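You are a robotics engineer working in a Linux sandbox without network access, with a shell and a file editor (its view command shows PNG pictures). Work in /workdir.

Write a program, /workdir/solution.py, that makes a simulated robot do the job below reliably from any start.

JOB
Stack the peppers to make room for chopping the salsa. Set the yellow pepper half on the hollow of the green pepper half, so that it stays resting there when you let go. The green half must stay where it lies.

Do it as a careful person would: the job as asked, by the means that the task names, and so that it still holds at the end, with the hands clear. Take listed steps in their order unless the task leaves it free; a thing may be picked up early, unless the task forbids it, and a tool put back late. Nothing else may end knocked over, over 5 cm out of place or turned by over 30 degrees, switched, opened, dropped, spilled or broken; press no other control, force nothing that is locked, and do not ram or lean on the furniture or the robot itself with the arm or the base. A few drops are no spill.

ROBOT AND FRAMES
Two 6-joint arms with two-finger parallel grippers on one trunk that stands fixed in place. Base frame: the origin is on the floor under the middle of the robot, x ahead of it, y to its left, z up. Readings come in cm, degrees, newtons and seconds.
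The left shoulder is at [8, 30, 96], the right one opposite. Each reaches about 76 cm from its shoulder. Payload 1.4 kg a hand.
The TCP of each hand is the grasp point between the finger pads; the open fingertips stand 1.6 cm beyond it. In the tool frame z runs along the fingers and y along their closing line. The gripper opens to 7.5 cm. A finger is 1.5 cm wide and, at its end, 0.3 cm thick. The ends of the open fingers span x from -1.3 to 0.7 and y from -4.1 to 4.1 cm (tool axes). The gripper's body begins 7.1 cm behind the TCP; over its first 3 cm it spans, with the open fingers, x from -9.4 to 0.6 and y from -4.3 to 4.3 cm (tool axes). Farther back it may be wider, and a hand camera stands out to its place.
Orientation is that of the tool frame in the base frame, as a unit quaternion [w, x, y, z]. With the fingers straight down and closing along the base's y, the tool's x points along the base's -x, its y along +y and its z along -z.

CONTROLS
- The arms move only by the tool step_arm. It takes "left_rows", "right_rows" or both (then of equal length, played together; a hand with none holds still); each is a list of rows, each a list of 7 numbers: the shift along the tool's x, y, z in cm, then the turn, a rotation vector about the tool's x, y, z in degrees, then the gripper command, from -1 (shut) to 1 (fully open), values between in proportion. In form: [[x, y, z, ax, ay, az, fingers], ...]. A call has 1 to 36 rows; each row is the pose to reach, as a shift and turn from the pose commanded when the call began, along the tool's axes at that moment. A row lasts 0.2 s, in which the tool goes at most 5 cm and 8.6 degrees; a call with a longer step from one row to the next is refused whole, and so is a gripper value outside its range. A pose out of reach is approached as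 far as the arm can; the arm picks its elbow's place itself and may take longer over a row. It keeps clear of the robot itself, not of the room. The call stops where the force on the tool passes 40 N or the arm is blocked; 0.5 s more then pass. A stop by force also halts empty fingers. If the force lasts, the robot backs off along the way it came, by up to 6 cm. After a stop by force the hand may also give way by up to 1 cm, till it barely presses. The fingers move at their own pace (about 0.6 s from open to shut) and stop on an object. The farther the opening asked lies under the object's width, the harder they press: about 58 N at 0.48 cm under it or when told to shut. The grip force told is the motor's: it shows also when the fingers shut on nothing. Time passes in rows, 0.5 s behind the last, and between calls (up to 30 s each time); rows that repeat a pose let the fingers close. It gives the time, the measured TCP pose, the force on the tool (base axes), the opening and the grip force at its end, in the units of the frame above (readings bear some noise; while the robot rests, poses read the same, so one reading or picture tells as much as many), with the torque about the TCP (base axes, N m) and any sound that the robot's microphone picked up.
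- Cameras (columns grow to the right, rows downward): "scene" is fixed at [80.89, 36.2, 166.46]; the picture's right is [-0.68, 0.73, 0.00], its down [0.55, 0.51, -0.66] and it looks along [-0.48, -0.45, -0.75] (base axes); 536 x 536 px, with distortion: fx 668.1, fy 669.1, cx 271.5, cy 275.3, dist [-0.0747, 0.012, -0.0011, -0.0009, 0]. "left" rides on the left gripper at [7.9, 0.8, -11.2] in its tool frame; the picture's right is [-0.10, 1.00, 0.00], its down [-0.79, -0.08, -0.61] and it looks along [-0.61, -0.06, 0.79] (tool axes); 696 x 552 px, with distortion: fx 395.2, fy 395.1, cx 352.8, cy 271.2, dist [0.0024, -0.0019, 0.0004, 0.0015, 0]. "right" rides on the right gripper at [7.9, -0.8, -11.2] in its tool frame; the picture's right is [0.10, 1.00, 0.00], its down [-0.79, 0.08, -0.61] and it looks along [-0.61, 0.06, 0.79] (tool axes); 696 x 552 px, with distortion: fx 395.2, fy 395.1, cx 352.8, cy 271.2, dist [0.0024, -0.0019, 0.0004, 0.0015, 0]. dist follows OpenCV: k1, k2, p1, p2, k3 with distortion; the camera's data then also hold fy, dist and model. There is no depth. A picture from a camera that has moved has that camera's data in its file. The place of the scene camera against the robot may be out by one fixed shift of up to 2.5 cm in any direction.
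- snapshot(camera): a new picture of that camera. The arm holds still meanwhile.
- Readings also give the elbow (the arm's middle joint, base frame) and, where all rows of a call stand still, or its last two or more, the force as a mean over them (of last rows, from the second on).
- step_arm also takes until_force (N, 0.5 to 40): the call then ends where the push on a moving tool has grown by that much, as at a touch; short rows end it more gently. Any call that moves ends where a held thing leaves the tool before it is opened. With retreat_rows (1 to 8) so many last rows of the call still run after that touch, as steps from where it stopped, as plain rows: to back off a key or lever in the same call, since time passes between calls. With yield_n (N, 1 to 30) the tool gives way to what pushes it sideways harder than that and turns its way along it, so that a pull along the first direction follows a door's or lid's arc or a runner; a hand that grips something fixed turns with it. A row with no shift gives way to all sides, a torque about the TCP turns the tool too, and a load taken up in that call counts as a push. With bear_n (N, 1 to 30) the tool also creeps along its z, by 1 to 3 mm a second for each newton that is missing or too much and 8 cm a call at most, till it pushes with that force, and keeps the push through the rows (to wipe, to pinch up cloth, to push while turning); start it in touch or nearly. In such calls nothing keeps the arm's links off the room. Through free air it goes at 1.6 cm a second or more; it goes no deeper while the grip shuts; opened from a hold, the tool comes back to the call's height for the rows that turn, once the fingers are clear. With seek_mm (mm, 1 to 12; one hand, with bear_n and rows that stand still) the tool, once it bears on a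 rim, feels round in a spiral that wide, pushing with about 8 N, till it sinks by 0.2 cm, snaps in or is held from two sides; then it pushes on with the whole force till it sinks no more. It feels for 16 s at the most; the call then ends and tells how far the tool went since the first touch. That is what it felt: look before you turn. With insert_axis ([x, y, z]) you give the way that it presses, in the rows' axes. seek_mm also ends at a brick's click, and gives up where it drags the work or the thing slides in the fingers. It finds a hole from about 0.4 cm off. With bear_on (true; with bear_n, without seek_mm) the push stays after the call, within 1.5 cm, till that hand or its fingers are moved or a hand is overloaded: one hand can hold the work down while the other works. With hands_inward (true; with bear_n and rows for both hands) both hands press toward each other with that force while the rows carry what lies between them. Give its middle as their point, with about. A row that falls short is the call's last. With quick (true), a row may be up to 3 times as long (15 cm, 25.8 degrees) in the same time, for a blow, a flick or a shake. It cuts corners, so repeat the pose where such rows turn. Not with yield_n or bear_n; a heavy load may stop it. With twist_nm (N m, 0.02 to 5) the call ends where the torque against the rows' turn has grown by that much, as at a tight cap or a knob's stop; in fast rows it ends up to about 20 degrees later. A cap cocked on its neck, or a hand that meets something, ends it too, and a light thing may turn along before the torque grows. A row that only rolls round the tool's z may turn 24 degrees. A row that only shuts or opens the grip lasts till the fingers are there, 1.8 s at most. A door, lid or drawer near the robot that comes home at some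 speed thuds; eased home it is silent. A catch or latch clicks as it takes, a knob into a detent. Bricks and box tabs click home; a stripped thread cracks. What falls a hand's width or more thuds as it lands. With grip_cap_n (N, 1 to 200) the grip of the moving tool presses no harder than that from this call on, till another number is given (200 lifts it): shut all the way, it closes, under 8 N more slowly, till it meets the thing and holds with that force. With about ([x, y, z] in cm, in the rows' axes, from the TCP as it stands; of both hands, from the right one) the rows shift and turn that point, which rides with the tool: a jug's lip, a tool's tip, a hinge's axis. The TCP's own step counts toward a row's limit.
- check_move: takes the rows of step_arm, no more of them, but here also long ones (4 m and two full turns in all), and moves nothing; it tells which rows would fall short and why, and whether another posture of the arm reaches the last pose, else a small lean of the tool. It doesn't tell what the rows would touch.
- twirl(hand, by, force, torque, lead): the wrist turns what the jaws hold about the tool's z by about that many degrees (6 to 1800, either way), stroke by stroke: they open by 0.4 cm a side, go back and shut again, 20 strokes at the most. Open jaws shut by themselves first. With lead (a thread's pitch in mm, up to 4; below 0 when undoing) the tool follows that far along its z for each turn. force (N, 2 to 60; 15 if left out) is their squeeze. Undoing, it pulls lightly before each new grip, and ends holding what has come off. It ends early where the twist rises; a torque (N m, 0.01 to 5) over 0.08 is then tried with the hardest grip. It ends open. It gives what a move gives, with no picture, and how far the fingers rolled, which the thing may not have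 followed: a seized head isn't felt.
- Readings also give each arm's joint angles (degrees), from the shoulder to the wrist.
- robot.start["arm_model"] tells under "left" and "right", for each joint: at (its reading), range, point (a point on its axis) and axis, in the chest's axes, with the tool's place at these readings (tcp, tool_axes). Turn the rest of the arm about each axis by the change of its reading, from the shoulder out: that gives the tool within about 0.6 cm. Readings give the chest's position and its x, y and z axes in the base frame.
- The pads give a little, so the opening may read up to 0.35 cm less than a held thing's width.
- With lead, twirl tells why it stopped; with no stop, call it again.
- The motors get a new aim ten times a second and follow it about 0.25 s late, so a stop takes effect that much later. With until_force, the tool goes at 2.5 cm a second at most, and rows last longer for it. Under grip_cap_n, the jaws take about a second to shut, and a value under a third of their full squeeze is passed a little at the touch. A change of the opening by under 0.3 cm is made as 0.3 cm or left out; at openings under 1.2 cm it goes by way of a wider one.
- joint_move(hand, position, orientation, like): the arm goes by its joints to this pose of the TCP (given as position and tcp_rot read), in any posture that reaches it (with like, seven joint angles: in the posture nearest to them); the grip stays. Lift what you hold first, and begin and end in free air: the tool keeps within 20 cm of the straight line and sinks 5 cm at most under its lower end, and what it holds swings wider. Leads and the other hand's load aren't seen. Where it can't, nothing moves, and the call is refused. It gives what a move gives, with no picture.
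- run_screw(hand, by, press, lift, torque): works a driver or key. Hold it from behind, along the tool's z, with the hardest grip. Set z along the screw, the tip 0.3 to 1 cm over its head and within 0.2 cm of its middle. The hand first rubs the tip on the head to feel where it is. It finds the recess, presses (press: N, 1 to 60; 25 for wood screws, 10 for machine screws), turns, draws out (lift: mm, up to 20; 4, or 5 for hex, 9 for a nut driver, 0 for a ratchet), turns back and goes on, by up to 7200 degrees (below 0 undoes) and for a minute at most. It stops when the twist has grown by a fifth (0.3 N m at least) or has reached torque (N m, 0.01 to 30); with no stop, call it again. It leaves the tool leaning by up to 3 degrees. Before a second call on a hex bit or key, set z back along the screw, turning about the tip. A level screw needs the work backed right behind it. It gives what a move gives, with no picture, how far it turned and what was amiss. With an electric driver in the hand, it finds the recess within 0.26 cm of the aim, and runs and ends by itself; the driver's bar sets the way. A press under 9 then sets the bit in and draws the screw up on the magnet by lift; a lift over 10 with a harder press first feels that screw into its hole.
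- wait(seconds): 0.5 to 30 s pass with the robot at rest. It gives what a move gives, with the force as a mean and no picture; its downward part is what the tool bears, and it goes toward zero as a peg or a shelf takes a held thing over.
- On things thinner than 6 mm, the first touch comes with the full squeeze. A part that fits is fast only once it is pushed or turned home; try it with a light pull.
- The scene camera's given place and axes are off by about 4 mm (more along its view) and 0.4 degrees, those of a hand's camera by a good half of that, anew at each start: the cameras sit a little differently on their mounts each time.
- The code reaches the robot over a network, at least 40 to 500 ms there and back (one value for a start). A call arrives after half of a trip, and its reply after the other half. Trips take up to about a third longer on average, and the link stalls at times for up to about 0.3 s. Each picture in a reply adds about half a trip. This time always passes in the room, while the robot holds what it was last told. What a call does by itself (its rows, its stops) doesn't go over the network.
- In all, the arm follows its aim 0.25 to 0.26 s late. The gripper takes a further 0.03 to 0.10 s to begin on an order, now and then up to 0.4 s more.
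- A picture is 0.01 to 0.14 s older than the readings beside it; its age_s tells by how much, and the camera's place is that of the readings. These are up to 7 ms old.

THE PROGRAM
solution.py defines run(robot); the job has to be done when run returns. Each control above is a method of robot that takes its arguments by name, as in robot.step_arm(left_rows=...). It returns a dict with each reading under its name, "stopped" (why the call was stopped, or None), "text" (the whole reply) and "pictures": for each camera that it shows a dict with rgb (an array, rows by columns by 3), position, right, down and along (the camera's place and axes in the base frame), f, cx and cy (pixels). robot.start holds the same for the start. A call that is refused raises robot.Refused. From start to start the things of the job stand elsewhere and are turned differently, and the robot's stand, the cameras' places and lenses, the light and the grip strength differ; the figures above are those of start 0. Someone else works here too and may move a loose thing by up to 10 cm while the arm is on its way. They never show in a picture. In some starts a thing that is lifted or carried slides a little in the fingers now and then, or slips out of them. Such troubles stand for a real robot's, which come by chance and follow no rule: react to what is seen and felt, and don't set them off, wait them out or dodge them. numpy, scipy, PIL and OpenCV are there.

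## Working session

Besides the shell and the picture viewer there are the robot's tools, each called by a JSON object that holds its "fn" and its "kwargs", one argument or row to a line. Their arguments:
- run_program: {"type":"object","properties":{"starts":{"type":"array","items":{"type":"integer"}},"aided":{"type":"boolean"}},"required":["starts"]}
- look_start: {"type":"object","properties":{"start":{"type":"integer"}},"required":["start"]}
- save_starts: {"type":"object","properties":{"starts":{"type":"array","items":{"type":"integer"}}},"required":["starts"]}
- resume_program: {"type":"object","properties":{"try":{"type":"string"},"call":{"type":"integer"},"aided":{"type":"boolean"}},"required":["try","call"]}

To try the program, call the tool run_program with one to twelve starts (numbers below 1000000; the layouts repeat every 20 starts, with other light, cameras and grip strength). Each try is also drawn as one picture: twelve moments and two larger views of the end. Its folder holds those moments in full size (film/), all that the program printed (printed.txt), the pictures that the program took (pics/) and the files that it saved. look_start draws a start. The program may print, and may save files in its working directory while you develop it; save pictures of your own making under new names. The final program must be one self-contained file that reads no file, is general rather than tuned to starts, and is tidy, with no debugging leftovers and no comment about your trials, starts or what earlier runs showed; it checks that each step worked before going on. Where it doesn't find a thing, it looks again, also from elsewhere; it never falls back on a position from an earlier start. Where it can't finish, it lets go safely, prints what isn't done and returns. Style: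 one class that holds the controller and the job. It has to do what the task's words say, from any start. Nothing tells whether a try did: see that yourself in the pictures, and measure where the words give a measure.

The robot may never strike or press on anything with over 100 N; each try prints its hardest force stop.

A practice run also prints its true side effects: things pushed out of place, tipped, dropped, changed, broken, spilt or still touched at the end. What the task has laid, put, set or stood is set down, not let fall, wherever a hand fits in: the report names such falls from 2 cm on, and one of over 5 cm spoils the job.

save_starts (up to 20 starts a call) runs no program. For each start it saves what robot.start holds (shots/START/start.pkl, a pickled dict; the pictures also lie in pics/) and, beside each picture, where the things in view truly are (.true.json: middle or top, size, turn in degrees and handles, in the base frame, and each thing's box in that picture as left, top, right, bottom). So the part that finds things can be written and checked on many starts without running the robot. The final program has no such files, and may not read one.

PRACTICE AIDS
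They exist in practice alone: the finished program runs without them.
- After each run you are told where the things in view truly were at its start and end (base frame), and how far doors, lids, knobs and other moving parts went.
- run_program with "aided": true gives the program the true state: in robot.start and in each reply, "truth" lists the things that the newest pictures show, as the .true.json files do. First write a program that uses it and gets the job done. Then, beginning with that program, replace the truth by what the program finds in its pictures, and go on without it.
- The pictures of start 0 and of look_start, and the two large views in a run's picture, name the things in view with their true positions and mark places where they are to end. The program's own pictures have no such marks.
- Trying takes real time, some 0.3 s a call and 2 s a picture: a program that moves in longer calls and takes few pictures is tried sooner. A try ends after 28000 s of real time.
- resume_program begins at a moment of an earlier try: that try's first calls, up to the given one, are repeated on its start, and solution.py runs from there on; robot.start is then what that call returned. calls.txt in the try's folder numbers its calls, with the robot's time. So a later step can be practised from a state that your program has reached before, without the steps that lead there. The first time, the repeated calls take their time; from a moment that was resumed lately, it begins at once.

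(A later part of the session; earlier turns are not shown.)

```bash
cd /workdir; ls runs | tail -30; ls runs/055_start650; cat runs/055_start650/log.txt | cut -c1-220 | head -150
```

```text
047_start1913
047_start1915
047_start1917
047_start1919
048_start2101
048_start2107
048_start2121
048_start2127
048_start2141
048_start2147
048_start2161
048_start2167
054_start2101
054_start3103
054_start3149
054_start3154
054_start3163
054_start3183
055_start3111
055_start3121
055_start3133
055_start3141
055_start3150
055_start3163
055_start531
055_start557
055_start602
055_start605
055_start608
055_start650
calls.txt
film
film.png
log.pkl
log.txt
pics
printed.txt
solution.py
v003.jpg
v006.jpg
v011.jpg
v013.jpg
v015.jpg
v018.jpg
v021.jpg
v029.jpg
v032.jpg
v036.jpg
v039.jpg
v042.jpg
v044.jpg
v047.jpg
v050.jpg
v058.jpg
v061.jpg
v064.jpg
v066.jpg
v071.jpg
v073.jpg
v077.jpg
v080.jpg
v088.jpg
v091.jpg
v094.jpg
v096.jpg
v098.jpg
v100.jpg
v102.jpg
v111.jpg
v114.jpg
v118.jpg
v120.jpg
v122.jpg
v124.jpg
v127.jpg
v130.jpg
v132.jpg
v140.jpg
[1|4.8]   mv l 20 tool [ 19.82  53.65 101.88] lag [-0.18 -0.35 -0.13] gap 7.5 0.1 F [-1.4, -4.0, -2.7] 
[2|8.8]   mv r 17 tool [ 19.93 -53.76 101.94] lag [-0.07  0.24 -0.07] gap 7.5 0.1 F [0.2, 1.5, -1.2] 
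[3|8.8] search green True ['s'] mid [ 49.54 -17.64  91.8 ] yaw -147 tilt 0 iou [0.97]
[3|8.8] search yellow True ['s'] mid [50.54  7.93 91.5 ] yaw 109 tilt 0 iou [0.92]
[3|8.8] PLAN right stack ypr [ 18.6 -40.    0. ] slack 1.6 
[5|18.0]   mv r 31 tool [47.15  6.52 99.56] lag [ 0.02 -0.26  0.33] gap 7.5 0.1 F [-4.3, -4.5, -3.0] 
[6|18.0]   look right 999 fix [ 1.95 -0.92 -0.78] [-3.65  0.59  0.17] mount [  7.65  -0.78 -10.99]
[6|18.0] search yellow True ['r', 's'] mid [50.73  8.01 91.5 ] yaw 108 tilt 0 iou [0.94 0.93]
[6|18.0] track yellow True ['r'] mid [50.76  8.02 91.5 ] yaw 108 tilt 0 iou [0.94]
[6|18.0] PLAN right stack ypr [ 17.66 -40.     0.  ] slack 2.2 
[7|21.8]   mv r 6 tool [50.29  7.74 95.76] lag [-0.08 -0.42  0.19] gap 7.5 0.0 F [-5.3, -7.9, -3.0] 
[8|22.5]   mv r 1 tool [50.53  8.17 95.83] lag [ 0.07 -0.15  0.12] gap 7.5 0.0 F [4.2, 4.6, 1.3] 
[9|23.3]   mv r 1 tool [50.25  8.02 95.06] lag [-0.07 -0.04 -0.72] gap 7.5 0.1 F [7.0, 8.0, 2.7] 
[10|24.3]   mv r 2 tool [50.33  7.94 95.6 ] lag [-0.13 -0.   -1.02] gap 7.5 0.1 F [0.2, -0.8, -1.8] 
[11|24.3]   look right 999 fix [ 1.89 -0.86 -1.  ] [-3.68  0.8   0.18] mount [  7.65  -0.78 -10.99]
[11|24.3] track yellow True ['r'] mid [50.74  7.99 91.5 ] yaw 107 tilt 0 iou [0.93]
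[12|26.2]   mv r 4 tool [50.31  7.92 92.5 ] lag [-0.19  0.04 -0.92] gap 7.5 0.1 F [4.9, 4.0, 0.6] 
[13|26.2]   look right 999 fix [ 1.89 -0.88 -1.01] [-3.79  0.98  0.3 ] mount [  7.65  -0.78 -10.99]
[13|26.2] track yellow True ['r'] mid [50.75  7.93 91.5 ] yaw 106 tilt 0 iou [0.78]
[14|29.0]   mv r 4 tool [50.36  7.85 92.52] lag [-0.14 -0.01 -0.89] gap 6.3 8.3 F [3.8, 4.3, 0.3] 
[15|29.0]   look right 999 fix [ 1.85 -0.89 -0.99] [-3.69  1.    0.37] mount [  7.65  -0.78 -10.99]
[15|29.0] track yellow True ['r'] mid [50.74  7.73 91.55] yaw 104 tilt 4 iou [0.83]
[16|31.8]   mv r 6 tool [50.26  7.76 97.78] lag [-0.2  -0.09 -0.1 ] gap 6.31 8.0 F [-5.0, -5.4, -3.2] 
[17|32.8]   mv r 2 tool [50.29  7.77 97.2 ] lag [-0.23 -0.16  0.11] gap 6.31 7.6 F [-4.1, -4.1, -2.0] 
[18|32.8]   look right 999 fix [ 1.87 -0.86 -0.89] [-3.61  0.72  0.4 ] mount [  7.65  -0.78 -10.99]
[18|32.8] track yellow False ['r'] mid [50.74  7.7  96.32] yaw 104 tilt 3 iou [0.62]
>>> A step failed: the yellow half is not seen to sit well in the fingers.
[19|34.6]   mv r 3 tool [50.34  7.85 98.65] lag [-0.2  -0.11 -0.04] gap 6.31 8.1 F [-9.2, -10.2, -5.7] 
[20|35.6]   mv r 2 tool [50.1   7.77 95.75] lag [-0.21 -0.21 -1.23] gap 6.31 8.2 F [7.9, 8.1, 1.0] 
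[21|35.6]   look right 999 fix [ 1.88 -0.83 -1.03] [-3.78  0.95  0.31] mount [  7.65  -0.78 -10.99]
[21|35.6] track yellow False ['r'] mid [50.51  7.68 94.61] yaw 106 tilt 5 iou [0.66]
[22|37.7]   mv r 5 tool [50.35  8.04 92.68] lag [-0.19 -0.17 -1.17] gap 6.31 7.7 F [4.5, 5.3, 0.5] 
[23|39.1]   mv r 4 tool [50.32  8.08 92.67] lag [-0.22 -0.13 -1.18] gap 7.5 0.2 F [2.5, 2.5, -0.7] 
[24|40.5]   mv r 4 tool [50.21  8.07 95.58] lag [-0.02 -0.02 -1.14] gap 7.5 0.0 F [0.5, -0.3, -2.0] 
[25|42.1]   mv r 5 tool [ 47.59   6.96 100.46] lag [ 0.14  0.02 -1.11] gap 7.5 0.0 F [2.8, 1.2, -1.1] 
[26|42.1]   look right 999 fix [ 1.95 -0.85 -0.96] [-3.74  0.6   0.25] mount [  7.65  -0.78 -10.99]
[28|49.9]   mv r 31 tool [ 22.   -54.69 100.95] lag [ 0.05  0.16 -0.1 ] gap 7.5 0.0 F [-1.2, 1.9, -1.1] 
[29|49.9] track green True ['s'] mid [ 49.54 -17.65  91.8 ] yaw -147 tilt 0 iou [0.97]
[29|49.9] search yellow True ['s'] mid [50.62  8.01 91.5 ] yaw 111 tilt 0 iou [0.93]
[29|49.9] PLAN right stack ypr [ 20.58 -40.     0.  ] slack 2.4 
[31|59.0]   mv r 31 tool [47.3   6.54 99.65] lag [ 0.06 -0.2   0.42] gap 7.5 0.2 F [-4.4, -5.2, -3.3] 
[32|59.0]   look right 999 fix [ 1.98 -0.91 -0.84] [-3.63  0.55  0.1 ] mount [  7.65  -0.78 -10.99]
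[32|59.0] search yellow True ['r', 's'] mid [50.78  8.05 91.5 ] yaw 109 tilt 0 iou [0.94 0.93]
[32|59.0] track yellow True ['r'] mid [50.85  8.02 91.5 ] yaw 110 tilt 0 iou [0.94]
[32|59.0] PLAN right stack ypr [ 20.42 -40.    -0.  ] slack 2.3 
[33|62.7]   mv r 7 tool [50.01  8.02 95.78] lag [-0.41 -0.07  0.3 ] gap 7.5 0.1 F [-8.5, -8.5, -3.1] 
[34|63.4]   mv r 1 tool [50.7   8.1  95.94] lag [-0.2   0.15  0.33] gap 7.5 0.0 F [-4.0, -3.0, -1.6] 
[35|64.2]   mv r 1 tool [50.61  7.96 95.54] lag [-0.07  0.22 -0.03] gap 7.5 0.1 F [3.6, 4.6, 1.9] 
[36|64.2]   look right 999 fix [ 1.77 -0.72 -0.98] [-3.77  0.7   0.32] mount [  7.65  -0.78 -10.99]
[36|64.2] track yellow True ['r'] mid [50.79  8.03 91.5 ] yaw 110 tilt 0 iou [0.93]
[37|65.8]   mv r 1 tool [50.36  7.92 95.08] lag [-0.14  0.25 -0.85] gap 7.5 0.1 F [-5.3, -5.1, -3.9] 
[38|66.7]   mv r 2 tool [50.38  7.82 95.65] lag [-0.18  0.17 -1.1 ] gap 7.5 0.0 F [5.0, 4.3, 0.2] 
[39|66.7]   look right 999 fix [ 1.76 -0.72 -1.02] [-3.75  0.78  0.31] mount [  7.65  -0.78 -10.99]
[39|66.7] track yellow True ['r'] mid [50.82  8.04 91.5 ] yaw 111 tilt 0 iou [0.94]
[40|68.9]   mv r 5 tool [50.49  7.83 92.72] lag [-0.15  0.1  -0.77] gap 7.5 0.1 F [4.6, 5.2, 1.1] 
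[41|69.7]   mv r 1 tool [50.41  7.77 92.5 ] lag [-0.19 -0.03 -0.67] gap 7.5 0.1 F [-2.3, -2.3, -1.6] 
[42|69.7]   look right 999 fix [ 1.83 -0.81 -0.95] [-3.69  1.01  0.48] mount [  7.65  -0.78 -10.99]
[42|69.7] track yellow True ['r'] mid [50.8   8.01 91.5 ] yaw 110 tilt 0 iou [0.77]
[43|72.2]   mv r 4 tool [50.49  7.75 92.67] lag [-0.18  0.04 -0.57] gap 6.31 8.2 F [-1.4, -0.8, -0.6] 
[44|72.2]   look right 999 fix [ 1.85 -0.84 -1.  ] [-3.69  1.    0.35] mount [  7.65  -0.78 -10.99]
[44|72.2] track yellow True ['r'] mid [50.91  7.66 91.5 ] yaw 107 tilt 4 iou [0.95]
[45|74.7]   mv r 7 tool [50.42  7.59 97.73] lag [-0.27 -0.09  0.03] gap 6.31 8.2 F [-5.0, -5.6, -3.1] 
[46|75.5]   mv r 1 tool [50.5   7.62 97.4 ] lag [-0.28 -0.19  0.31] gap 6.31 8.2 F [-5.3, -5.4, -1.4] 
[47|75.5]   look right 999 fix [ 1.84 -0.78 -0.87] [-3.67  0.74  0.45] mount [  7.65  -0.78 -10.99]
[47|75.5] track yellow False ['r'] mid [50.89  7.62 96.4 ] yaw 107 tilt 4 iou [0.64]
>>> A step failed: the yellow half is not seen to sit well in the fingers.
[48|77.0]   mv r 2 tool [50.54  7.76 98.65] lag [-0.23 -0.11 -0.07] gap 6.31 8.4 F [-5.9, -5.2, -3.5] 
[49|78.1]   mv r 2 tool [50.14  7.78 95.45] lag [-0.24 -0.24 -1.68] gap 6.31 8.3 F [-0.8, -0.1, -0.5] 
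[50|78.1]   look right 999 fix [ 1.85 -0.86 -1.02] [-3.67  0.88  0.36] mount [  7.65  -0.78 -10.99]
[50|78.1] track yellow False ['r'] mid [50.53  7.62 94.16] yaw 109 tilt 6 iou [0.69]
[51|80.3]   mv r 5 tool [50.43  8.07 93.12] lag [-0.21 -0.22 -0.87] gap 6.31 8.2 F [3.3, 3.9, 0.4] 
[52|81.8]   mv r 4 tool [50.46  8.21 93.09] lag [-0.18 -0.08 -0.9 ] gap 7.5 0.0 F [-1.1, -1.2, -1.7] 
[53|83.2]   mv r 4 tool [50.29  8.09 95.66] lag [-0.05 -0.05 -1.2 ] gap 7.5 0.1 F [0.2, -0.5, -2.1] 
[54|84.8]   mv r 5 tool [ 47.71   6.8  100.38] lag [ 0.1   0.05 -1.28] gap 7.5 0.1 F [0.2, -0.9, -2.2] 
[55|84.8]   look right 999 fix [ 1.99 -0.93 -0.94] [-3.66  0.72  0.26] mount [  7.65  -0.78 -10.99]
[57|92.7]   mv r 31 tool [ 22.03 -54.74 101.01] lag [ 0.04  0.19 -0.06] gap 7.5 0.1 F [-0.6, 2.0, -0.3] 
[58|92.7] track green True ['s'] mid [ 49.54 -17.66  91.8 ] yaw -147 tilt 0 iou [0.96]
[58|92.7] search yellow True ['s'] mid [50.71  8.12 91.5 ] yaw 112 tilt 0 iou [0.92]
[58|92.7] PLAN right stack ypr [ 22.06 -40.    -0.  ] slack 2.4 
[60|101.7]   mv r 31 tool [47.44  6.52 99.52] lag [ 0.07 -0.24  0.29] gap 7.5 0.1 F [-4.8, -6.4, -3.7] 
[61|101.7]   look right 999 fix [ 1.96 -0.89 -0.86] [-3.75  0.51 -0.05] mount [  7.65  -0.78 -10.99]
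[61|101.7] search yellow True ['r', 's'] mid [50.84  8.16 91.5 ] yaw 114 tilt 0 iou [0.93 0.94]
[61|101.7] track yellow True ['r'] mid [50.89  8.16 91.5 ] yaw 115 tilt 0 iou [0.93]
[61|101.7] PLAN right stack ypr [ 25.15 -40.    -0.  ] slack 2.5 
[62|105.6]   mv r 7 tool [50.07  8.19 95.87] lag [-0.39 -0.05  0.26] gap 7.5 0.0 F [-9.3, -8.4, -4.0] 
[63|106.4]   mv r 1 tool [50.69  8.15 96.  ] lag [-0.24  0.11  0.37] gap 7.5 0.0 F [-0.8, 0.1, 0.6] 
[64|106.4]   look right 999 fix [ 1.8  -0.77 -0.93] [-3.62  0.68  0.27] mount [  7.65  -0.78 -10.99]
[64|106.4] track yellow True ['r'] mid [50.87  8.16 91.5 ] yaw 115 tilt 0 iou [0.94]
[65|107.8]   mv r 1 tool [50.5   8.07 95.7 ] lag [-0.26  0.17  0.17] gap 7.5 0.0 F [-1.5, -0.8, 0.1] 
[66|107.8]   look right 999 fix [ 1.8  -0.72 -0.95] [-3.7   0.73  0.41] mount [  7.65  -0.78 -10.99]
[66|107.8] track yellow True ['r'] mid [50.88  8.16 91.5 ] yaw 115 tilt 0 iou [0.93]
[67|109.9]   mv r 5 tool [50.5   8.02 92.05] lag [-0.29  0.2  -0.18] gap 7.5 0.1 F [2.2, 2.9, 1.3] 
[68|110.7]   mv r 1 tool [50.59  7.96 91.9 ] lag [-0.23  0.17 -0.68] gap 7.5 0.0 F [-0.1, 0.8, -0.9] 
[69|111.5]   mv r 1 tool [50.58  7.94 92.02] lag [-0.18  0.12 -1.05] gap 7.5 0.2 F [0.8, 1.3, -0.5] 
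[70|112.2]   mv r 1 tool [50.61  8.01 92.47] lag [-0.1   0.14 -0.98] gap 7.5 0.1 F [2.2, 2.4, -0.9] 
[71|112.2]   look right 999 fix [ 1.83 -0.82 -1.04] [-3.6   0.94  0.42] mount [  7.65  -0.78 -10.99]
[71|112.2] track yellow True ['r'] mid [50.9   8.09 91.5 ] yaw 114 tilt 0 iou [0.75]
[72|115.2]   mv r 4 tool [50.55  7.85 92.49] lag [-0.19  0.08 -0.87] gap 6.3 8.0 F [3.5, 3.6, -0.3] 
[73|115.2]   look right 999 fix [ 1.86 -0.82 -1.03] [-3.63  0.96  0.39] mount [  7.65  -0.78 -10.99]
[73|115.2] track yellow True ['r'] mid [50.99  7.86 91.47] yaw 112 tilt 4 iou [0.79]
[74|118.2]   mv r 7 tool [50.44  7.72 97.71] lag [-0.33 -0.05 -0.19] gap 6.33 8.8 F [-6.6, -6.0, -3.5] 
[75|119.0]   mv r 1 tool [50.5   7.92 97.5 ] lag [-0.41  0.02  0.27] gap 6.3 7.8 F [-6.0, -6.5, -2.7] 
[76|119.8]   mv r 1 tool [50.64  7.79 96.83] lag [-0.35 -0.04  0.07] gap 6.28 6.9 F [-7.0, -6.1, -3.7] 
[77|119.8]   look right 999 fix [ 1.81 -0.83 -0.96] [-3.51  0.63  0.5 ] mount [  7.65  -0.78 -10.99]
[77|119.8] track yellow False ['r'] mid [51.    7.79 95.87] yaw 112 tilt 4 iou [0.64]
>>> A step failed: the yellow half is not seen to sit well in the fingers.
[78|121.6]   mv r 2 tool [50.68  7.8  98.29] lag [-0.26 -0.02 -0.04] gap 6.28 7.2 F [-9.3, -8.7, -5.0] 
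[79|122.7]   mv r 2 tool [50.2   7.94 95.81] lag [-0.27 -0.08 -1.22] gap 6.28 6.7 F [9.2, 9.4, 1.4] 
[80|122.7]   look right 999 fix [ 1.92 -0.94 -1.05] [-3.7   0.84  0.33] mount [  7.65  -0.78 -10.99]
[80|122.7] track yellow False ['r'] mid [50.69  7.83 94.68] yaw 114 tilt 6 iou [0.66]
[81|124.8]   mv r 5 tool [50.53  8.   92.85] lag [-0.22 -0.13 -1.05] gap 6.28 7.1 F [5.3, 6.4, -0.4] 
[82|126.4]   mv r 4 tool [50.54  8.01 92.78] lag [-0.21 -0.12 -1.12] gap 7.48 0.0 F [5.1, 4.8, -0.1] 
[83|127.8]   mv r 4 tool [50.37  7.93 95.58] lag [-0.09 -0.03 -1.19] gap 7.48 0.0 F [1.5, 0.1, -1.1] 
[84|129.4]   mv r 5 tool [ 48.07   6.54 100.67] lag [ 0.24  0.12 -0.91] gap 7.48 0.0 F [4.9, 4.1, 2.6] 
[85|129.4]   look right 999 fix [ 1.95 -0.92 -0.95] [-3.67  0.64  0.23] mount [  7.65  -0.78 -10.99]
[87|137.3]   mv r 31 tool [ 22.01 -54.86 100.95] lag [ 0.06  0.06 -0.11] gap 7.48 0.0 F [0.1, 2.0, -1.7] 
[88|137.3] track green True ['s'] mid [ 49.53 -17.64  91.8 ] yaw -147 tilt 0 iou [0.97]
[88|137.3] search yellow True ['s'] mid [50.86  7.93 91.5 ] yaw 118 tilt 0 iou [0.94]
[88|137.3] PLAN left shift ypr [ 28.12 -35.     0.  ] slack 2.6 (array([44.86,  4.93, 90.  ]), 118)
[90|145.4]   mv l 26 tool [47.82  6.47 99.81] lag [-0.17  0.08  0.28] gap 7.5 0.2 F [-3.8, 4.2, -2.9] 
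[91|145.4]   look left 999 fix [ 1.66 -0.18  0.07] [-0.25 -0.6   1.12] mount [  8.08   0.66 -11.14]
[91|145.4] search yellow True ['l', 's'] mid [50.94  7.95 91.5 ] yaw 116 tilt 0 iou [0.95 0.94]
[91|145.4] track yellow True ['l'] mid [50.95  7.98 91.5 ] yaw 121 tilt 0 iou [0.95]
[91|145.4] PLAN left shift ypr [ 30.62 -35.     0.  ] slack 3.0 (array([44.95,  4.98, 90.  ]), 121)
[92|149.0]   mv l 6 tool [50.62  7.4  95.96] lag [-0.16 -0.3   0.31] gap 7.5 0.1 F [5.6, -5.3, 2.8] 
[93|149.8]   mv l 1 tool [50.74  7.81 95.76] lag [-0.03 -0.27  0.14] gap 7.5 0.1 F [0.8, -1.2, 1.3] 
[94|149.8]   look left 999 fix [ 1.55 -0.37  0.04] [-0.37 -0.57  0.58] mount [  8.08   0.66 -11.14]
[94|149.8] track yellow True ['l'] mid [50.93  7.96 91.5 ] yaw 121 tilt 0 iou [0.93]
[95|152.0]   mv l 5 tool [50.49  7.88 92.12] lag [-0.13 -0.15 -0.18] gap 7.5 0.1 F [0.8, 0.2, 0.1] 
[96|152.0]   look left 999 fix [ 1.58 -0.36  0.02] [-0.29 -0.35  0.62] mount [  8.08   0.66 -11.14]
[96|152.0] track yellow True ['l'] mid [50.91  7.9  91.5 ] yaw 120 tilt 0 iou [0.84]
[97|154.9]   mv l 4 tool [50.54  7.95 92.01] lag [-0.11 -0.09 -0.27] gap 6.25 8.2 F [0.8, -1.6, 0.3] 
[98|154.9]   look left 999 fix [ 1.61 -0.35 -0.02] [-0.17 -0.39  0.83] mount [  8.08   0.66 -11.14]
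[98|154.9] track yellow True ['l'] mid [50.92  7.88 91.5 ] yaw 121 tilt 4 iou [0.83]
[99|157.4]   mv l 7 tool [50.44  8.03 96.37] lag [-0.24 -0.02 -0.37] gap 6.25 7.5 F [-3.0, 1.9, -1.0] 
[100|157.4]   look left 999 fix [ 1.61 -0.33  0.06] [-0.26 -0.48  0.76] mount [  8.08   0.66 -11.14]
[100|157.4] track yellow True ['l'] mid [50.81  7.86 96.22] yaw 120 tilt 10 iou [0.77]
[101|160.2]   mv l 7 tool [44.41  5.08 95.44] lag [-0.11 -0.01 -0.8 ] gap 6.25 7.6 F [-3.1, 5.1, -3.9] 
[102|160.2]   look left 999 fix [ 1.65 -0.12  0.02] [-0.09 -0.61  0.99] mount [  8.08   0.66 -11.14]
[102|160.2] track yellow True ['l'] mid [44.86  5.03 95.21] yaw 121 tilt 12 iou [0.85]
[103|162.4]   mv l 5 tool [44.5   5.13 92.66] lag [-0.08 -0.04 -0.2 ] gap 6.25 7.3 F [2.7, -1.8, 1.3] 
[104|163.2]   mv l 1 tool [44.43  5.18 92.27] lag [-0.11 -0.01  0.02] gap 6.25 7.8 F [3.4, -2.6, 1.6] 
[105|164.8]   mv l 4 tool [44.44  5.2  92.26] lag [-0.1   0.01  0.01] gap 7.45 0.1 F [-0.4, 0.1, 0.6] 
[106|166.2]   mv l 4 tool [44.25  5.17 94.62] lag [-0.06  0.13 -0.54] gap 7.45 0.1 F [-0.9, 1.7, -2.8] 
[107|167.8]   mv l 5 tool [ 42.12   3.67 100.56] lag [-0.09  0.05  0.18] gap 7.45 0.1 F [0.4, 0.9, 0.5] 
[108|167.8]   look left 999 fix [ 1.67 -0.14  0.04] [-0.15 -0.62  1.08] mount [  8.08   0.66 -11.14]
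[110|174.5]   mv l 25 tool [ 21.6   53.67 101.86] lag [-0.07 -0.19 -0.19] gap 7.45 0.1 F [-0.9, -3.0, -2.3] 
[111|174.5] track green True ['l', 's'] mid [ 49.53 -17.65  91.8 ] yaw -147 tilt 0 iou [0.   0.96]
[111|174.5] track yellow True ['l', 's'] mid [44.68  5.17 91.53] yaw 124 tilt 1 iou [0.94 0.94]
[111|174.5] PLAN right stack ypr [ 33.81 -25.     0.  ] slack 2.4 
```

```bash
cd /workdir; sed -n 1,460p dev/main.py
```

```text
"""Sets the yellow pepper half on the hollow of the green one.

The scene picture serves as a map of the speckled counter. Each hand picture is registered to
that map, which tells where the hand truly is, and the halves are found by fitting their outlines.
The yellow half is held softly by its two dimpled ends, the one width that fits the jaws. Where
no arm can do that and reach the green half too, it is first set down or drawn to a better spot.

Lengths are in cm and angles in degrees. Poses are 4x4 matrices, often whole arrays of them.
"""
import contextlib
import itertools

import cv2
import numpy as np
from numpy.linalg import inv, norm
from scipy import ndimage
from scipy.interpolate import CubicSpline
from scipy.optimize import least_squares
from scipy.spatial.transform import Rotation

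HANDS = {"left": 1, "right": -1}
UP = np.array([0.0, 0.0, 1.0])
FINGERS_DOWN = np.diag([-1.0, 1.0, -1.0, 1.0])
COUNTER = 90.0
OPEN = 7.5
STRADDLE = 3.0
SNUG = 1.45
GRIP_FORCE = 10
# Outline of a finger as its camera sees it: tool x, distance outward from the pad, tool z.
FINGER = np.array([[-7.0, 0, -7.0], [-3.3, 0, -2.2], [-0.55, 0, 1.55], [0.6, 0, 1.5], [0.65, 0.2, 1.45],
                   [0.65, 0.7, -1.25], [0.65, 2.1, -4.6], [0.65, 2.8, -7.0]])
PAD = np.array([-0.3, 0.0, 0.25])
# Balls that cover what stands out from the hand: middle in the tool frame, and radius.
CAMERA = np.array([[7.7, 0, -10.8, 3]])
TIPS = np.array([[0, -4, 1.2, 0.3], [0, 4, 1.2, 0.3]])
FLANKS = np.array([[x, side * y, z, 0.6] for side in (-1, 1)
                   for x, y, z in ((-3.3, 2.4, -2.2), (-5.2, 3.4, -4.6), (-9.4, 4.3, -7.1), (0.6, 3.6, -4.6))])
# The halves in mm, at even steps round their upright axis: three radii, and the height of the cut.
SHAPES = {
    "yellow": dict(
        foot=[24, 25, 25, 24, 23, 22, 23, 26, 26, 25, 28, 27],
        belly=[29, 32, 30, 32, 35, 34, 31, 32, 32, 32, 33, 34, 32, 33, 36, 35, 34, 34, 35, 36, 36, 38, 35, 29],
        rim=[32, 34, 34, 35, 38, 37, 36, 35, 36, 36, 35, 35, 32, 34, 38, 38, 38, 37, 37, 37, 39, 40, 38, 31],
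        top=[26, 29, 28, 27, 28, 29, 29, 25, 26, 30, 31, 28]),
    "green": dict(
        foot=[19, 29, 28, 28, 30, 29, 28, 24, 21, 21, 21, 17],
        belly=[32, 45, 45, 38, 34, 30, 27, 26, 34, 39, 38, 37, 42, 34, 28, 27, 27, 29, 30, 31, 32, 33, 29, 27],
        rim=[25, 40, 45, 41, 37, 36, 36, 38, 41, 43, 41, 41, 45, 41, 36, 33, 32, 32, 34, 35, 34, 30, 25, 19],
        top=[34, 33, 32, 33, 34, 33, 30, 32, 34, 35, 34, 31]),
}
HOLLOW = np.array([0.15, 0.35, 3.1])  # where the yellow half's foot rests, in the green half's frame
CARRY_HEIGHT = 4.5
MOVES = 9
GRID = 0.1
# How far a fit may shift and turn a half, along and about the half's own axes.
LYING = (2, 2, 0, 0, 0, 20)
STEADY = (0.4, 0.4, 0, 0, 0, 1)
LOOSE = (2, 2, 1.5, 12, 12, 20)
HELD = (0.2, 0, 0.7, 10, 2, 2)


def pose(shift=(0, 0, 0), yaw=0, pitch=0, roll=0):
    angles = np.stack(np.broadcast_arrays(yaw, pitch, roll), -1)
    turns = Rotation.from_euler("ZYX", angles.reshape(-1, 3), degrees=True).as_matrix()
    result = np.zeros(np.broadcast_shapes(np.shape(shift)[:-1], angles.shape[:-1]) + (4, 4))
    result[..., :3, :3] = turns.reshape(angles.shape + (3,))
    result[..., :3, 3] = shift
    result[..., 3, 3] = 1
    return result


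def place(frame):
    return frame[..., :3, 3]


def apply(frame, points):
    return points @ frame[:3, :3].T + frame[:3, 3]


def angles(frame):
    return Rotation.from_matrix(frame[..., :3, :3]).as_euler("ZYX", degrees=True)


def rotvec(frame):
    return Rotation.from_matrix(frame[..., :3, :3]).as_rotvec(degrees=True)


def tilt(frame):
    return np.degrees(np.arccos(np.clip(frame[2, 2], -1, 1)))


def bearing(vector):
    return np.degrees(np.arctan2(vector[..., 1], vector[..., 0]))


def apart(a, b):
    return norm((a - b)[..., :2], axis=-1)


def alike(a, b):
    change = inv(a) @ b
    return (norm(place(change), axis=-1) < 3) & (norm(rotvec(change), axis=-1) < 20)


def changed(frame, before, after):
    """The frame, shifted as far and turned about its own origin as much as from before to after."""
    result = after @ inv(before) @ frame
    result[..., :3, 3] = place(frame) + place(after) - place(before)
    return result


class PepperStacker:
    def __init__(self, robot):
        self.robot = robot
        self.troubles = (RuntimeError, ValueError, cv2.error, robot.Refused)
        self.state = dict(robot.start)
        self.chest = np.array(robot.start["chest position"], float)
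        self.sent = {hand: self.reading(hand) for hand in HANDS}
        self.opening = dict.fromkeys(HANDS, OPEN)
        self.sighted = {hand: (np.eye(4), np.eye(4)) for hand in HANDS}  # last read and true pose
        self.mount = {}  # each hand's camera in the frame of its tool
        self.calibrated = set()
        for hand in HANDS:
            view = self.view_of(robot.start["pictures"][hand])
            self.mount[hand] = inv(self.sent[hand]) @ view["pose"]
            self.see_fingers(hand, view)
        self.skins = {name: self.skin(shape) for name, shape in SHAPES.items()}
        self.halves = {}
        self.hand = None  # the hand that is at the halves
        self.aim = None  # the pose in which that hand is to take the yellow half
        self.failed = {hand: [] for hand in HANDS}  # the aims that came to nothing
        self.held = None  # the yellow half in the frame of the tool that holds it
        self.source = None  # how the held half lay when it was picked up
        self.map = self.seen = self.bare = None
        self.grid_origin = self.chest[:2] + [15, -60]

    # ---- arms ----

    def reading(self, hand):
        result = pose(self.state[hand + "_position"])
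        result[:3, :3] = Rotation.from_quat(np.roll(self.state[hand + "_tcp_rot"], -1)).as_matrix()
        return result

    def tool(self, hand):
        """Where the tool truly is: its reading, put right by what its camera last saw."""
        return changed(self.reading(hand), *self.sighted[hand])

    def as_read(self, hand, tools):
        return changed(tools, *self.sighted[hand][::-1])

    def shoulder(self, hand):
        return self.chest + [6, 30 * HANDS[hand], 0]

    def slack(self, hand, read):
        """How far the arm stays from its limits in these poses: 0 at a limit, 1 with room to adjust."""
        def dot(a, b):
            return (a * b).sum(-1)

        x, z = read[..., :3, 0], read[..., :3, 2]
        wrist = place(read) - 16.64 * z - 4.4 * x - self.shoulder(hand)
        out = wrist * [1, 1, 0] / norm(wrist[..., :2], axis=-1, keepdims=True)
        side = np.cross(UP, out)
        link = z - dot(z, side)[..., None] * side
        link /= norm(link, axis=-1, keepdims=True)
        ahead, above = dot(wrist - 7.39 * link, out) - 2, (wrist - 7.39 * link)[..., 2]
        span, upper, fore = np.hypot(ahead, above), 26.4, 25.23
        bend = np.arccos(np.clip((span ** 2 - upper ** 2 - fore ** 2) / (2 * upper * fore), -1, 1))
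        forearm = np.arctan2(ahead, above) + np.arctan2(upper * np.sin(bend), fore + upper * np.cos(bend))
        pitch = np.degrees(np.arctan2(dot(link, out), link[..., 2])) % 360 - np.degrees(forearm) - 13.76
        sway = np.degrees(np.arcsin(np.clip(dot(z, side), -1, 1)))
        roll = np.degrees(np.arccos(np.clip(dot(x, np.cross(side, link)), -1, 1)))
        return np.min([(upper + fore - span) / 2, (span - 18) / 3, ahead / 5, (88 - abs(pitch)) / 6,
                       (88 - abs(sway)) / 10, (118 - roll) / 7], axis=0)

    def play(self, hand, path, **options):
        """Runs through poses of the readings' frame, one to a row."""
        fingers = 2 * self.opening[hand] / OPEN - 1
        for first in range(0, len(path), 24):
            part = path[first:first + 24]
            steps = inv(self.sent[hand]) @ part
            rows = np.c_[place(steps), rotvec(steps), np.full(len(part), fingers)].tolist()
            reply = self.robot.step_arm(**{hand + "_rows": rows}, **options)
            self.state.update(reply)
            self.sent[hand] = part[-1]
            off = norm(place(self.reading(hand)) - place(part[-1]))
            if reply["stopped"] or "out of reach" in reply["text"] and off > 2.2:
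                self.sent[hand] = self.reading(hand)
                raise RuntimeError(f"the {hand} arm stopped short: {reply['stopped'] or 'out of reach'}")

    def travel(self, hand, end, pace):
        """Goes to a pose of the readings' frame, as straight and as near to it as the joints allow."""
        start = self.sent[hand]
        first, last = angles(start @ FINGERS_DOWN), angles(end @ FINGERS_DOWN)
        turn = (last - first + 180) % 360 - 180
        share = np.linspace(0, 1, 400)[:, None]
        inward = (self.shoulder(hand) - place(end)) * [1, 1, 0] / apart(self.shoulder(hand), place(end))
        for short, bow in itertools.product((0, 0.5, 1, 2), (0, 3, 6, 12)):
            line = place(start) + share * (place(end) - place(start))
            line += inward * (short * share + bow * np.sin(np.pi * share) * min(1, abs(turn).max() / 45))
            paths = [pose(line, *(first + timing * (turn + [extra, 0, 0])).T) @ FINGERS_DOWN
                     for timing in (share, 1 - (1 - share) ** 3, share ** 3)
                     for extra in ((0, 360, -360) if abs(turn[0]) > 90 else (0,))]
            path = max(paths, key=lambda way: min(0.5, self.slack(hand, way[8:]).min().round(2)))
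            if self.slack(hand, path).min() > min(0.05, self.slack(hand, start) - 0.05):
                break
        else:
            raise RuntimeError(f"the {hand} arm cannot reach that far")
        steps = inv(path[:-1]) @ path[1:]
        length = np.cumsum(np.maximum(norm(place(steps), axis=1) / pace, norm(rotvec(steps), axis=1) / 6.5))
        eased = np.sin(np.linspace(0, np.pi / 2, int(1.6 * length[-1]) + 2)[1:]) ** 2
        self.play(hand, path[np.minimum(1 + np.searchsorted(length, eased * length[-1]), len(path) - 1)])

    def go(self, hand, tool, pace=3.5):
        self.travel(hand, self.as_read(hand, tool), pace)

    def settle(self, hand, tool, within, lead=1.6):
        """Works the tool to a near pose against the joints' friction; it never aims farther than `lead` past it."""
        for _ in range(4):
            if self.is_at(hand, tool, within):
                break
            aim = changed(self.sent[hand], self.tool(hand), tool)
            past = place(aim) - place(self.as_read(hand, tool))
            aim[:3, 3] -= past - np.clip(past, -lead, lead)
            self.travel(hand, aim, 1.2)

    def is_at(self, hand, tool, within):
        """Is the tool that near the pose along the closing line, across it and in height?"""
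        now, closing = self.tool(hand), tool[:3, 1]
        error = np.array([closing, np.cross(closing, UP), UP]) @ (place(now) - place(tool))
        return (abs(error) < within).all() and norm(rotvec(inv(now) @ tool)) < 3.5

    def set_fingers(self, hand, opening):
        self.opening[hand] = opening
        self.play(hand, np.array([self.sent[hand]] * 4), grip_cap_n=GRIP_FORCE if opening <= SNUG else 200)

    def withdraw(self):
        """Takes both hands up and out to their sides, clear of the counter and of the scene camera."""
        for hand, side in HANDS.items():
            home = pose(self.shoulder(hand) + [14, 24 * side, 6], 60 * side, -20) @ FINGERS_DOWN
            if norm(place(self.sent[hand]) - place(home)) > 4:
                rise = min(8, COUNTER + 10 - place(self.sent[hand])[2])
                if rise > 1:
                    self.travel(hand, pose(rise * UP) @ self.sent[hand], 2.5)
                self.opening[hand] = OPEN
                self.travel(hand, home, 3.5)
                if norm(place(self.reading(hand)) - place(home)) > 0.8:
                    self.sent[hand] = self.reading(hand)

    # ---- pictures ----

    @staticmethod
    def view_of(picture):
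        rgb, eye = picture["rgb"], pose(picture["position"])
        eye[:3, :3] = Rotation.from_matrix([picture["right"], picture["down"], picture["along"]]).as_matrix().T
        lens = np.array([[picture["f"], 0, picture["cx"]], [0, picture["fy"], picture["cy"]], [0, 0, 1]])
        return dict(rgb=rgb, pose=eye, lens=lens, dist=np.array(picture["dist"], float),
                    shade=np.log(rgb.mean(2, dtype=np.float32) + 10), hidden=np.zeros(rgb.shape[:2], bool))

    @staticmethod
    def project(view, points):
        local = apply(inv(view["pose"]), points)
        flat = local[..., :2] / np.maximum(local[..., 2:], 0.5)
        r2 = np.minimum((flat ** 2).sum(-1, keepdims=True), 2)
        k1, k2, p1, p2 = view["dist"][:4]
        flat = flat * (1 + k1 * r2 + k2 * r2 ** 2 + 2 * (flat @ [p2, p1])[..., None]) + r2 * [p2, p1]
        return flat * view["lens"].diagonal()[:2] + view["lens"][:2, 2]

    @staticmethod
    def point_at(view, pixel, height):
        flat = cv2.undistortPoints(np.array([[pixel]], float), view["lens"], view["dist"])
        ray, eye = view["pose"][:3, :3] @ np.append(flat, 1), place(view["pose"])
        return eye + ray * (height - eye[2]) / min(ray[2], -0.05)

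    @staticmethod
    def paint(view, outlines):
        mask = np.zeros(view["rgb"].shape[:2], np.uint8)
        for outline in outlines:
            cv2.fillPoly(mask, [np.int32(np.round(outline * 8))], 1, shift=3)
        return mask > 0

    @staticmethod
    def sample(image, pixels, order=1, **border):
        return ndimage.map_coordinates(image, [pixels[..., 1], pixels[..., 0]], order=order, **border)

    @staticmethod
    def colour_masks(rgb):
        """Yellow and green patches, once the light's tint is taken from the grey things around them."""
        image = cv2.GaussianBlur(rgb.astype(np.float32), (0, 0), 1.0) + 6
        small = cv2.resize(image, None, fx=1 / 8, fy=1 / 8, interpolation=cv2.INTER_AREA)
        r, g, b = np.moveaxis(small, 2, 0)
        grey = (g < 1.75 * b) & (g < 1.05 * r) & (r < 1.38 * g) & (g > 55)
        tint = cv2.GaussianBlur(small * (grey / g)[..., None], (0, 0), 5) + 1e-3
        tinted = np.clip((275 - image[..., 1:2]) / 130, 0.1, 1)  # highlights pale towards white, tint and all
        image /= cv2.resize(tint / tint[..., 1:2], image.shape[1::-1]) ** tinted
        h, s, v = np.moveaxis(cv2.cvtColor(image, cv2.COLOR_RGB2HSV), 2, 0)
        cores = {"yellow": (h < 62) & ((h > 37) & (s > 0.68) | (h > 46) & (s > 0.3) & (v > 205)),
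                 "green": (h > 76) & (h < 140) & (s > 0.45)}
        fringes = {"yellow": (h < 90) & ((h > 28) & (s > 0.64) | (h > 44) & (s > 0.16) & (s * v > 40)),
                   "green": (h > 55) & (h < 150) & ((s > 0.24) | (s * v > 16))}
        box = np.ones((3, 3))
        away = {name: ndimage.distance_transform_edt(~ndimage.binary_opening(core, box))
                for name, core in cores.items()}
        nearest = np.minimum(np.minimum(*away.values()), 15)
        masks = {}
        for name, fringe in fringes.items():
            mask = np.uint8(fringe & (away[name] <= nearest))
            widest_gap = 1 + 2 * max(3, int(0.07 * np.sqrt(mask.sum())))
            disc = cv2.getStructuringElement(cv2.MORPH_ELLIPSE, (widest_gap, widest_gap))
            mask = cv2.morphologyEx(mask, cv2.MORPH_CLOSE, disc)
            masks[name] = ndimage.binary_opening(ndimage.binary_fill_holes(mask), box)
        return masks

    def look(self, camera):
        """Takes a picture. A hand's picture also brings the true place of that hand up to date."""
        view = self.view_of(self.robot.snapshot(camera=camera)["pictures"][camera])
        if camera in HANDS:
            self.see_fingers(camera, view)
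            view["pose"] = self.tool(camera) @ self.mount[camera]
            if self.register(view, place(self.tool(camera))):
                self.sighted[camera] = self.reading(camera), view["pose"] @ inv(self.mount[camera])
        return self.segment(view)

    def segment(self, view):
        """Adds each half's patches to a view, and where something else may hide that half."""
        masks = self.colour_masks(view["rgb"])
        glare = ndimage.binary_closing(view["rgb"].min(2) > 170, iterations=2)
        covered = {"yellow": ndimage.binary_erosion(masks["green"], iterations=4),
                   "green": ndimage.binary_dilation(masks["yellow"], iterations=4)}
        # The green half's hollow may be too dark to have a colour, and be bounded by the yellow half.
        both = ndimage.binary_closing(masks["green"] | covered["green"], iterations=6)
        masks["green"] |= ndimage.binary_fill_holes(both) & ~covered["green"]
        for name, mask in masks.items():
            distance = ndimage.distance_transform_edt(~mask) - ndimage.distance_transform_edt(mask)
            view[name] = dict(blobs=ndimage.label(mask)[0], distance=distance, glare=glare & (distance > 2),
                              hidden=view["hidden"] | covered[name])
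        return view

    def see_fingers(self, hand, view):
        """Finds once from the fingers' dark outline how the camera sits, and marks what they hide."""
        gap = self.state[hand + "_finger_gap"]
        fingers = np.array([(FINGER + [0, gap / 2, 0]) * [1, side, 1] for side in (-1, 1)])
        view["pose"] = self.mount[hand]
        if hand not in self.calibrated and gap > OPEN - 0.3:
            corners, share = fingers[:, 1:-1, None], np.linspace(0, 1, 14, endpoint=False)[:, None]
            points = corners[:, :-1] * (1 - share) + corners[:, 1:] * share
            edges = np.diff(self.project(view, corners), axis=1)
            outward = edges[..., ::-1] * [1.5, -1.5] / norm(edges, axis=-1, keepdims=True)
            outward[0] *= -1
            shade, shift = cv2.GaussianBlur(view["shade"], (0, 0), 1), np.zeros(3)
            grid = np.array(list(itertools.product(range(-6, 7), repeat=3))) * [1, 1, 2] @ view["pose"][:3, :3].T
            for step in (0.1, 0.025):
                shifts = shift + step * grid
                pixels = self.project(view, points + shifts[:, None, None, None])
                contrast = self.sample(shade, pixels + outward) - self.sample(shade, pixels - outward)
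                scores = np.clip(contrast, -0.5, 0.5).mean((1, 2, 3))
                shift = shifts[scores.argmax()]
            if scores.max() > 0.3:
                self.calibrated.add(hand)
                view["pose"] = self.mount[hand] = pose(-shift) @ self.mount[hand]
        body = np.array([[0.6, -9, -5.6], [0.6, 9, -5.6], [-6, 9, -11], [-6, -9, -11]])
        outlines = [self.project(view, part) for part in (*fingers, body)]
        view["hidden"] = ndimage.binary_dilation(self.paint(view, outlines), iterations=4)

    def from_above(self, view, xs, ys):
        """For each point of a grid on the counter, its pixel in the view."""
        return self.project(view, np.stack(np.broadcast_arrays(xs[:, None], ys, COUNTER), -1))

    def speckles(self, view, grid):
        """The counter's pattern on a grid, evened out; zero where the view does not show it."""
        pixels = self.from_above(view, *grid)
        image = self.sample(view["shade"], pixels, mode="nearest")
        image = cv2.GaussianBlur(image, (0, 0), 1.5) - cv2.GaussianBlur(image, (0, 0), 6)
        image /= np.sqrt(cv2.GaussianBlur(image ** 2, (0, 0), 12)) + 0.01
        return image * self.sample(np.uint8(~view["hidden"]), pixels, order=0)

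    @staticmethod
    def pair_up(seen, mapped, reach):
        """The middle cells of patches of one pattern, each with the cell within reach where the other is most alike."""
        size, pairs, mapped = 37, [], np.pad(mapped, reach)
        for i, j in itertools.product(range(0, len(seen) - size, 14), repeat=2):
            patch = seen[i:i + size, j:j + size]
            if np.count_nonzero(patch) > 0.9 * patch.size:
                around = mapped[i:i + size + 2 * reach, j:j + size + 2 * reach]
                _, score, _, (column, row) = cv2.minMaxLoc(cv2.matchTemplate(around, patch, cv2.TM_CCORR))
                if score > 0.2 * patch.size:
                    pairs.append([[i, j], [i + row - reach, j + column - reach]])
        return np.reshape(pairs, (-1, 2, 2)) + size // 2

    def register(self, view, centre):
        """Puts a hand camera's pose right by matching the counter's pattern round a point to the map."""
        grid = centre[:2, None] + np.arange(-22, 22, GRID)
        mapped, placed = self.speckles(self.map, grid), dict(view)
        for reach, tolerance, least in ((70, 0.35, 12), (12, 0.15, 35)):
            pairs = grid[:, 0] + GRID * self.pair_up(self.speckles(placed, grid), mapped, reach)
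            if len(pairs) < least:
                return False
            agree = cv2.findHomography(pairs[:, 0], pairs[:, 1], cv2.RANSAC, tolerance, maxIters=20000)[1].ravel() > 0
            if agree.sum() < least:
                return False
            seen, true = np.insert(pairs[agree], 2, COUNTER, axis=2).swapaxes(0, 1).copy()
            guess = inv(placed["pose"])
            _, turn, shift = cv2.solvePnP(true, self.project(placed, seen), view["lens"], view["dist"],
                                          cv2.Rodrigues(guess[:3, :3])[0], guess[:3, 3:].copy(), True)
            found = pose(shift.ravel())
            found[:3, :3] = cv2.Rodrigues(turn)[0]
            placed["pose"] = inv(found)
        change = found @ view["pose"]
        if norm(place(change)) > 7 or norm(rotvec(change)) > 14:
            return False
        view["pose"] = placed["pose"]
        return True

    def find_bare_counter(self):
        """Marks on a grid what the map shows, and where that is bare counter or the yellow half."""
        pixels = self.from_above(self.map, *(self.grid_origin[n] + GRID * np.arange(count)
                                             for n, count in enumerate((800, 1200))))
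        self.seen = self.sample(np.ones(self.map["shade"].shape), pixels, order=0) > 0
        colour = np.dstack([self.sample(plane, pixels, mode="nearest") for plane in self.map["rgb"].transpose(2, 0, 1)])
        shade = np.log(colour.mean(2, dtype=np.float32) + 40)
        grain = cv2.cornerMinEigenVal(cv2.GaussianBlur(shade, (0, 0), 1.5) - cv2.GaussianBlur(shade, (0, 0), 5), 11)
        speckled = self.seen & (grain > 0.09 * np.percentile(grain[self.seen], 80))
        speckled = cv2.medianBlur(np.uint8(speckled), 9) > 0
        # Light may make the counter much warmer or cooler, but hardly greener.
        tone = np.log(cv2.medianBlur(colour, 15) + 10.0) @ np.array([[1.3, 0, -1.3], [2, -4, 2]]).T
        yellow = ndimage.binary_dilation(self.silhouette(self.map, "yellow", self.halves["yellow"]), iterations=10)
        self.bare = speckled & (norm(tone - np.median(tone[speckled], axis=0), axis=2) < 1)
        self.bare |= self.sample(np.uint8(yellow), pixels, order=0) > 0

    def room(self, points, unseen):
        """How far the counter is bare round these points. What the map does not show counts as `unseen`."""
        bare = ndimage.binary_closing(np.where(self.seen, self.bare, unseen), iterations=3)
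        distance = GRID * cv2.distanceTransform(np.uint8(bare), cv2.DIST_L2, 5)
        return self.sample(distance, (points[..., :2] - self.grid_origin)[..., ::-1] / GRID)

    # ---- the halves ----

    @staticmethod
    def skin(shape):
        """Rings of points on a half's outside, from its foot at the origin up to its rim."""
        around = np.radians(np.arange(0, 360, 5))
        rings = {name: CubicSpline(np.linspace(0, 2 * np.pi, len(mm) + 1), mm + mm[:1], bc_type="periodic")(around) / 10
                 for name, mm in shape.items()}
        profile = CubicSpline(np.sqrt([0, 0.15, 0.6, 1]), [0 * around, rings["foot"], rings["belly"], rings["rim"]])
        levels = np.linspace(0.1, 1, 10)
        radii = profile(levels)
        return np.stack([radii * np.cos(around), radii * np.sin(around), levels[:, None] ** 2 * rings["top"]], -1)

    def silhouette(self, view, name, frame):
        rings = self.project(view, apply(frame, self.skins[name]))
        sections = np.concatenate([rings[:, :36], rings[::-1, 36:]]).swapaxes(0, 1)
        return self.paint(view, [*rings, *sections])

    def fit(self, views, name, guess, spread):
        """The pose near a guess at which a half's outline best follows its patch in the views."""
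        skin, free, middle = self.skins[name], np.flatnonzero(spread), pose(2 * UP)

        def posed(x):
            change = np.zeros(6)
            change[free] = x * np.take(spread, free)
            return guess @ middle @ pose(change[:3], *change[:2:-1]) @ inv(middle)
```

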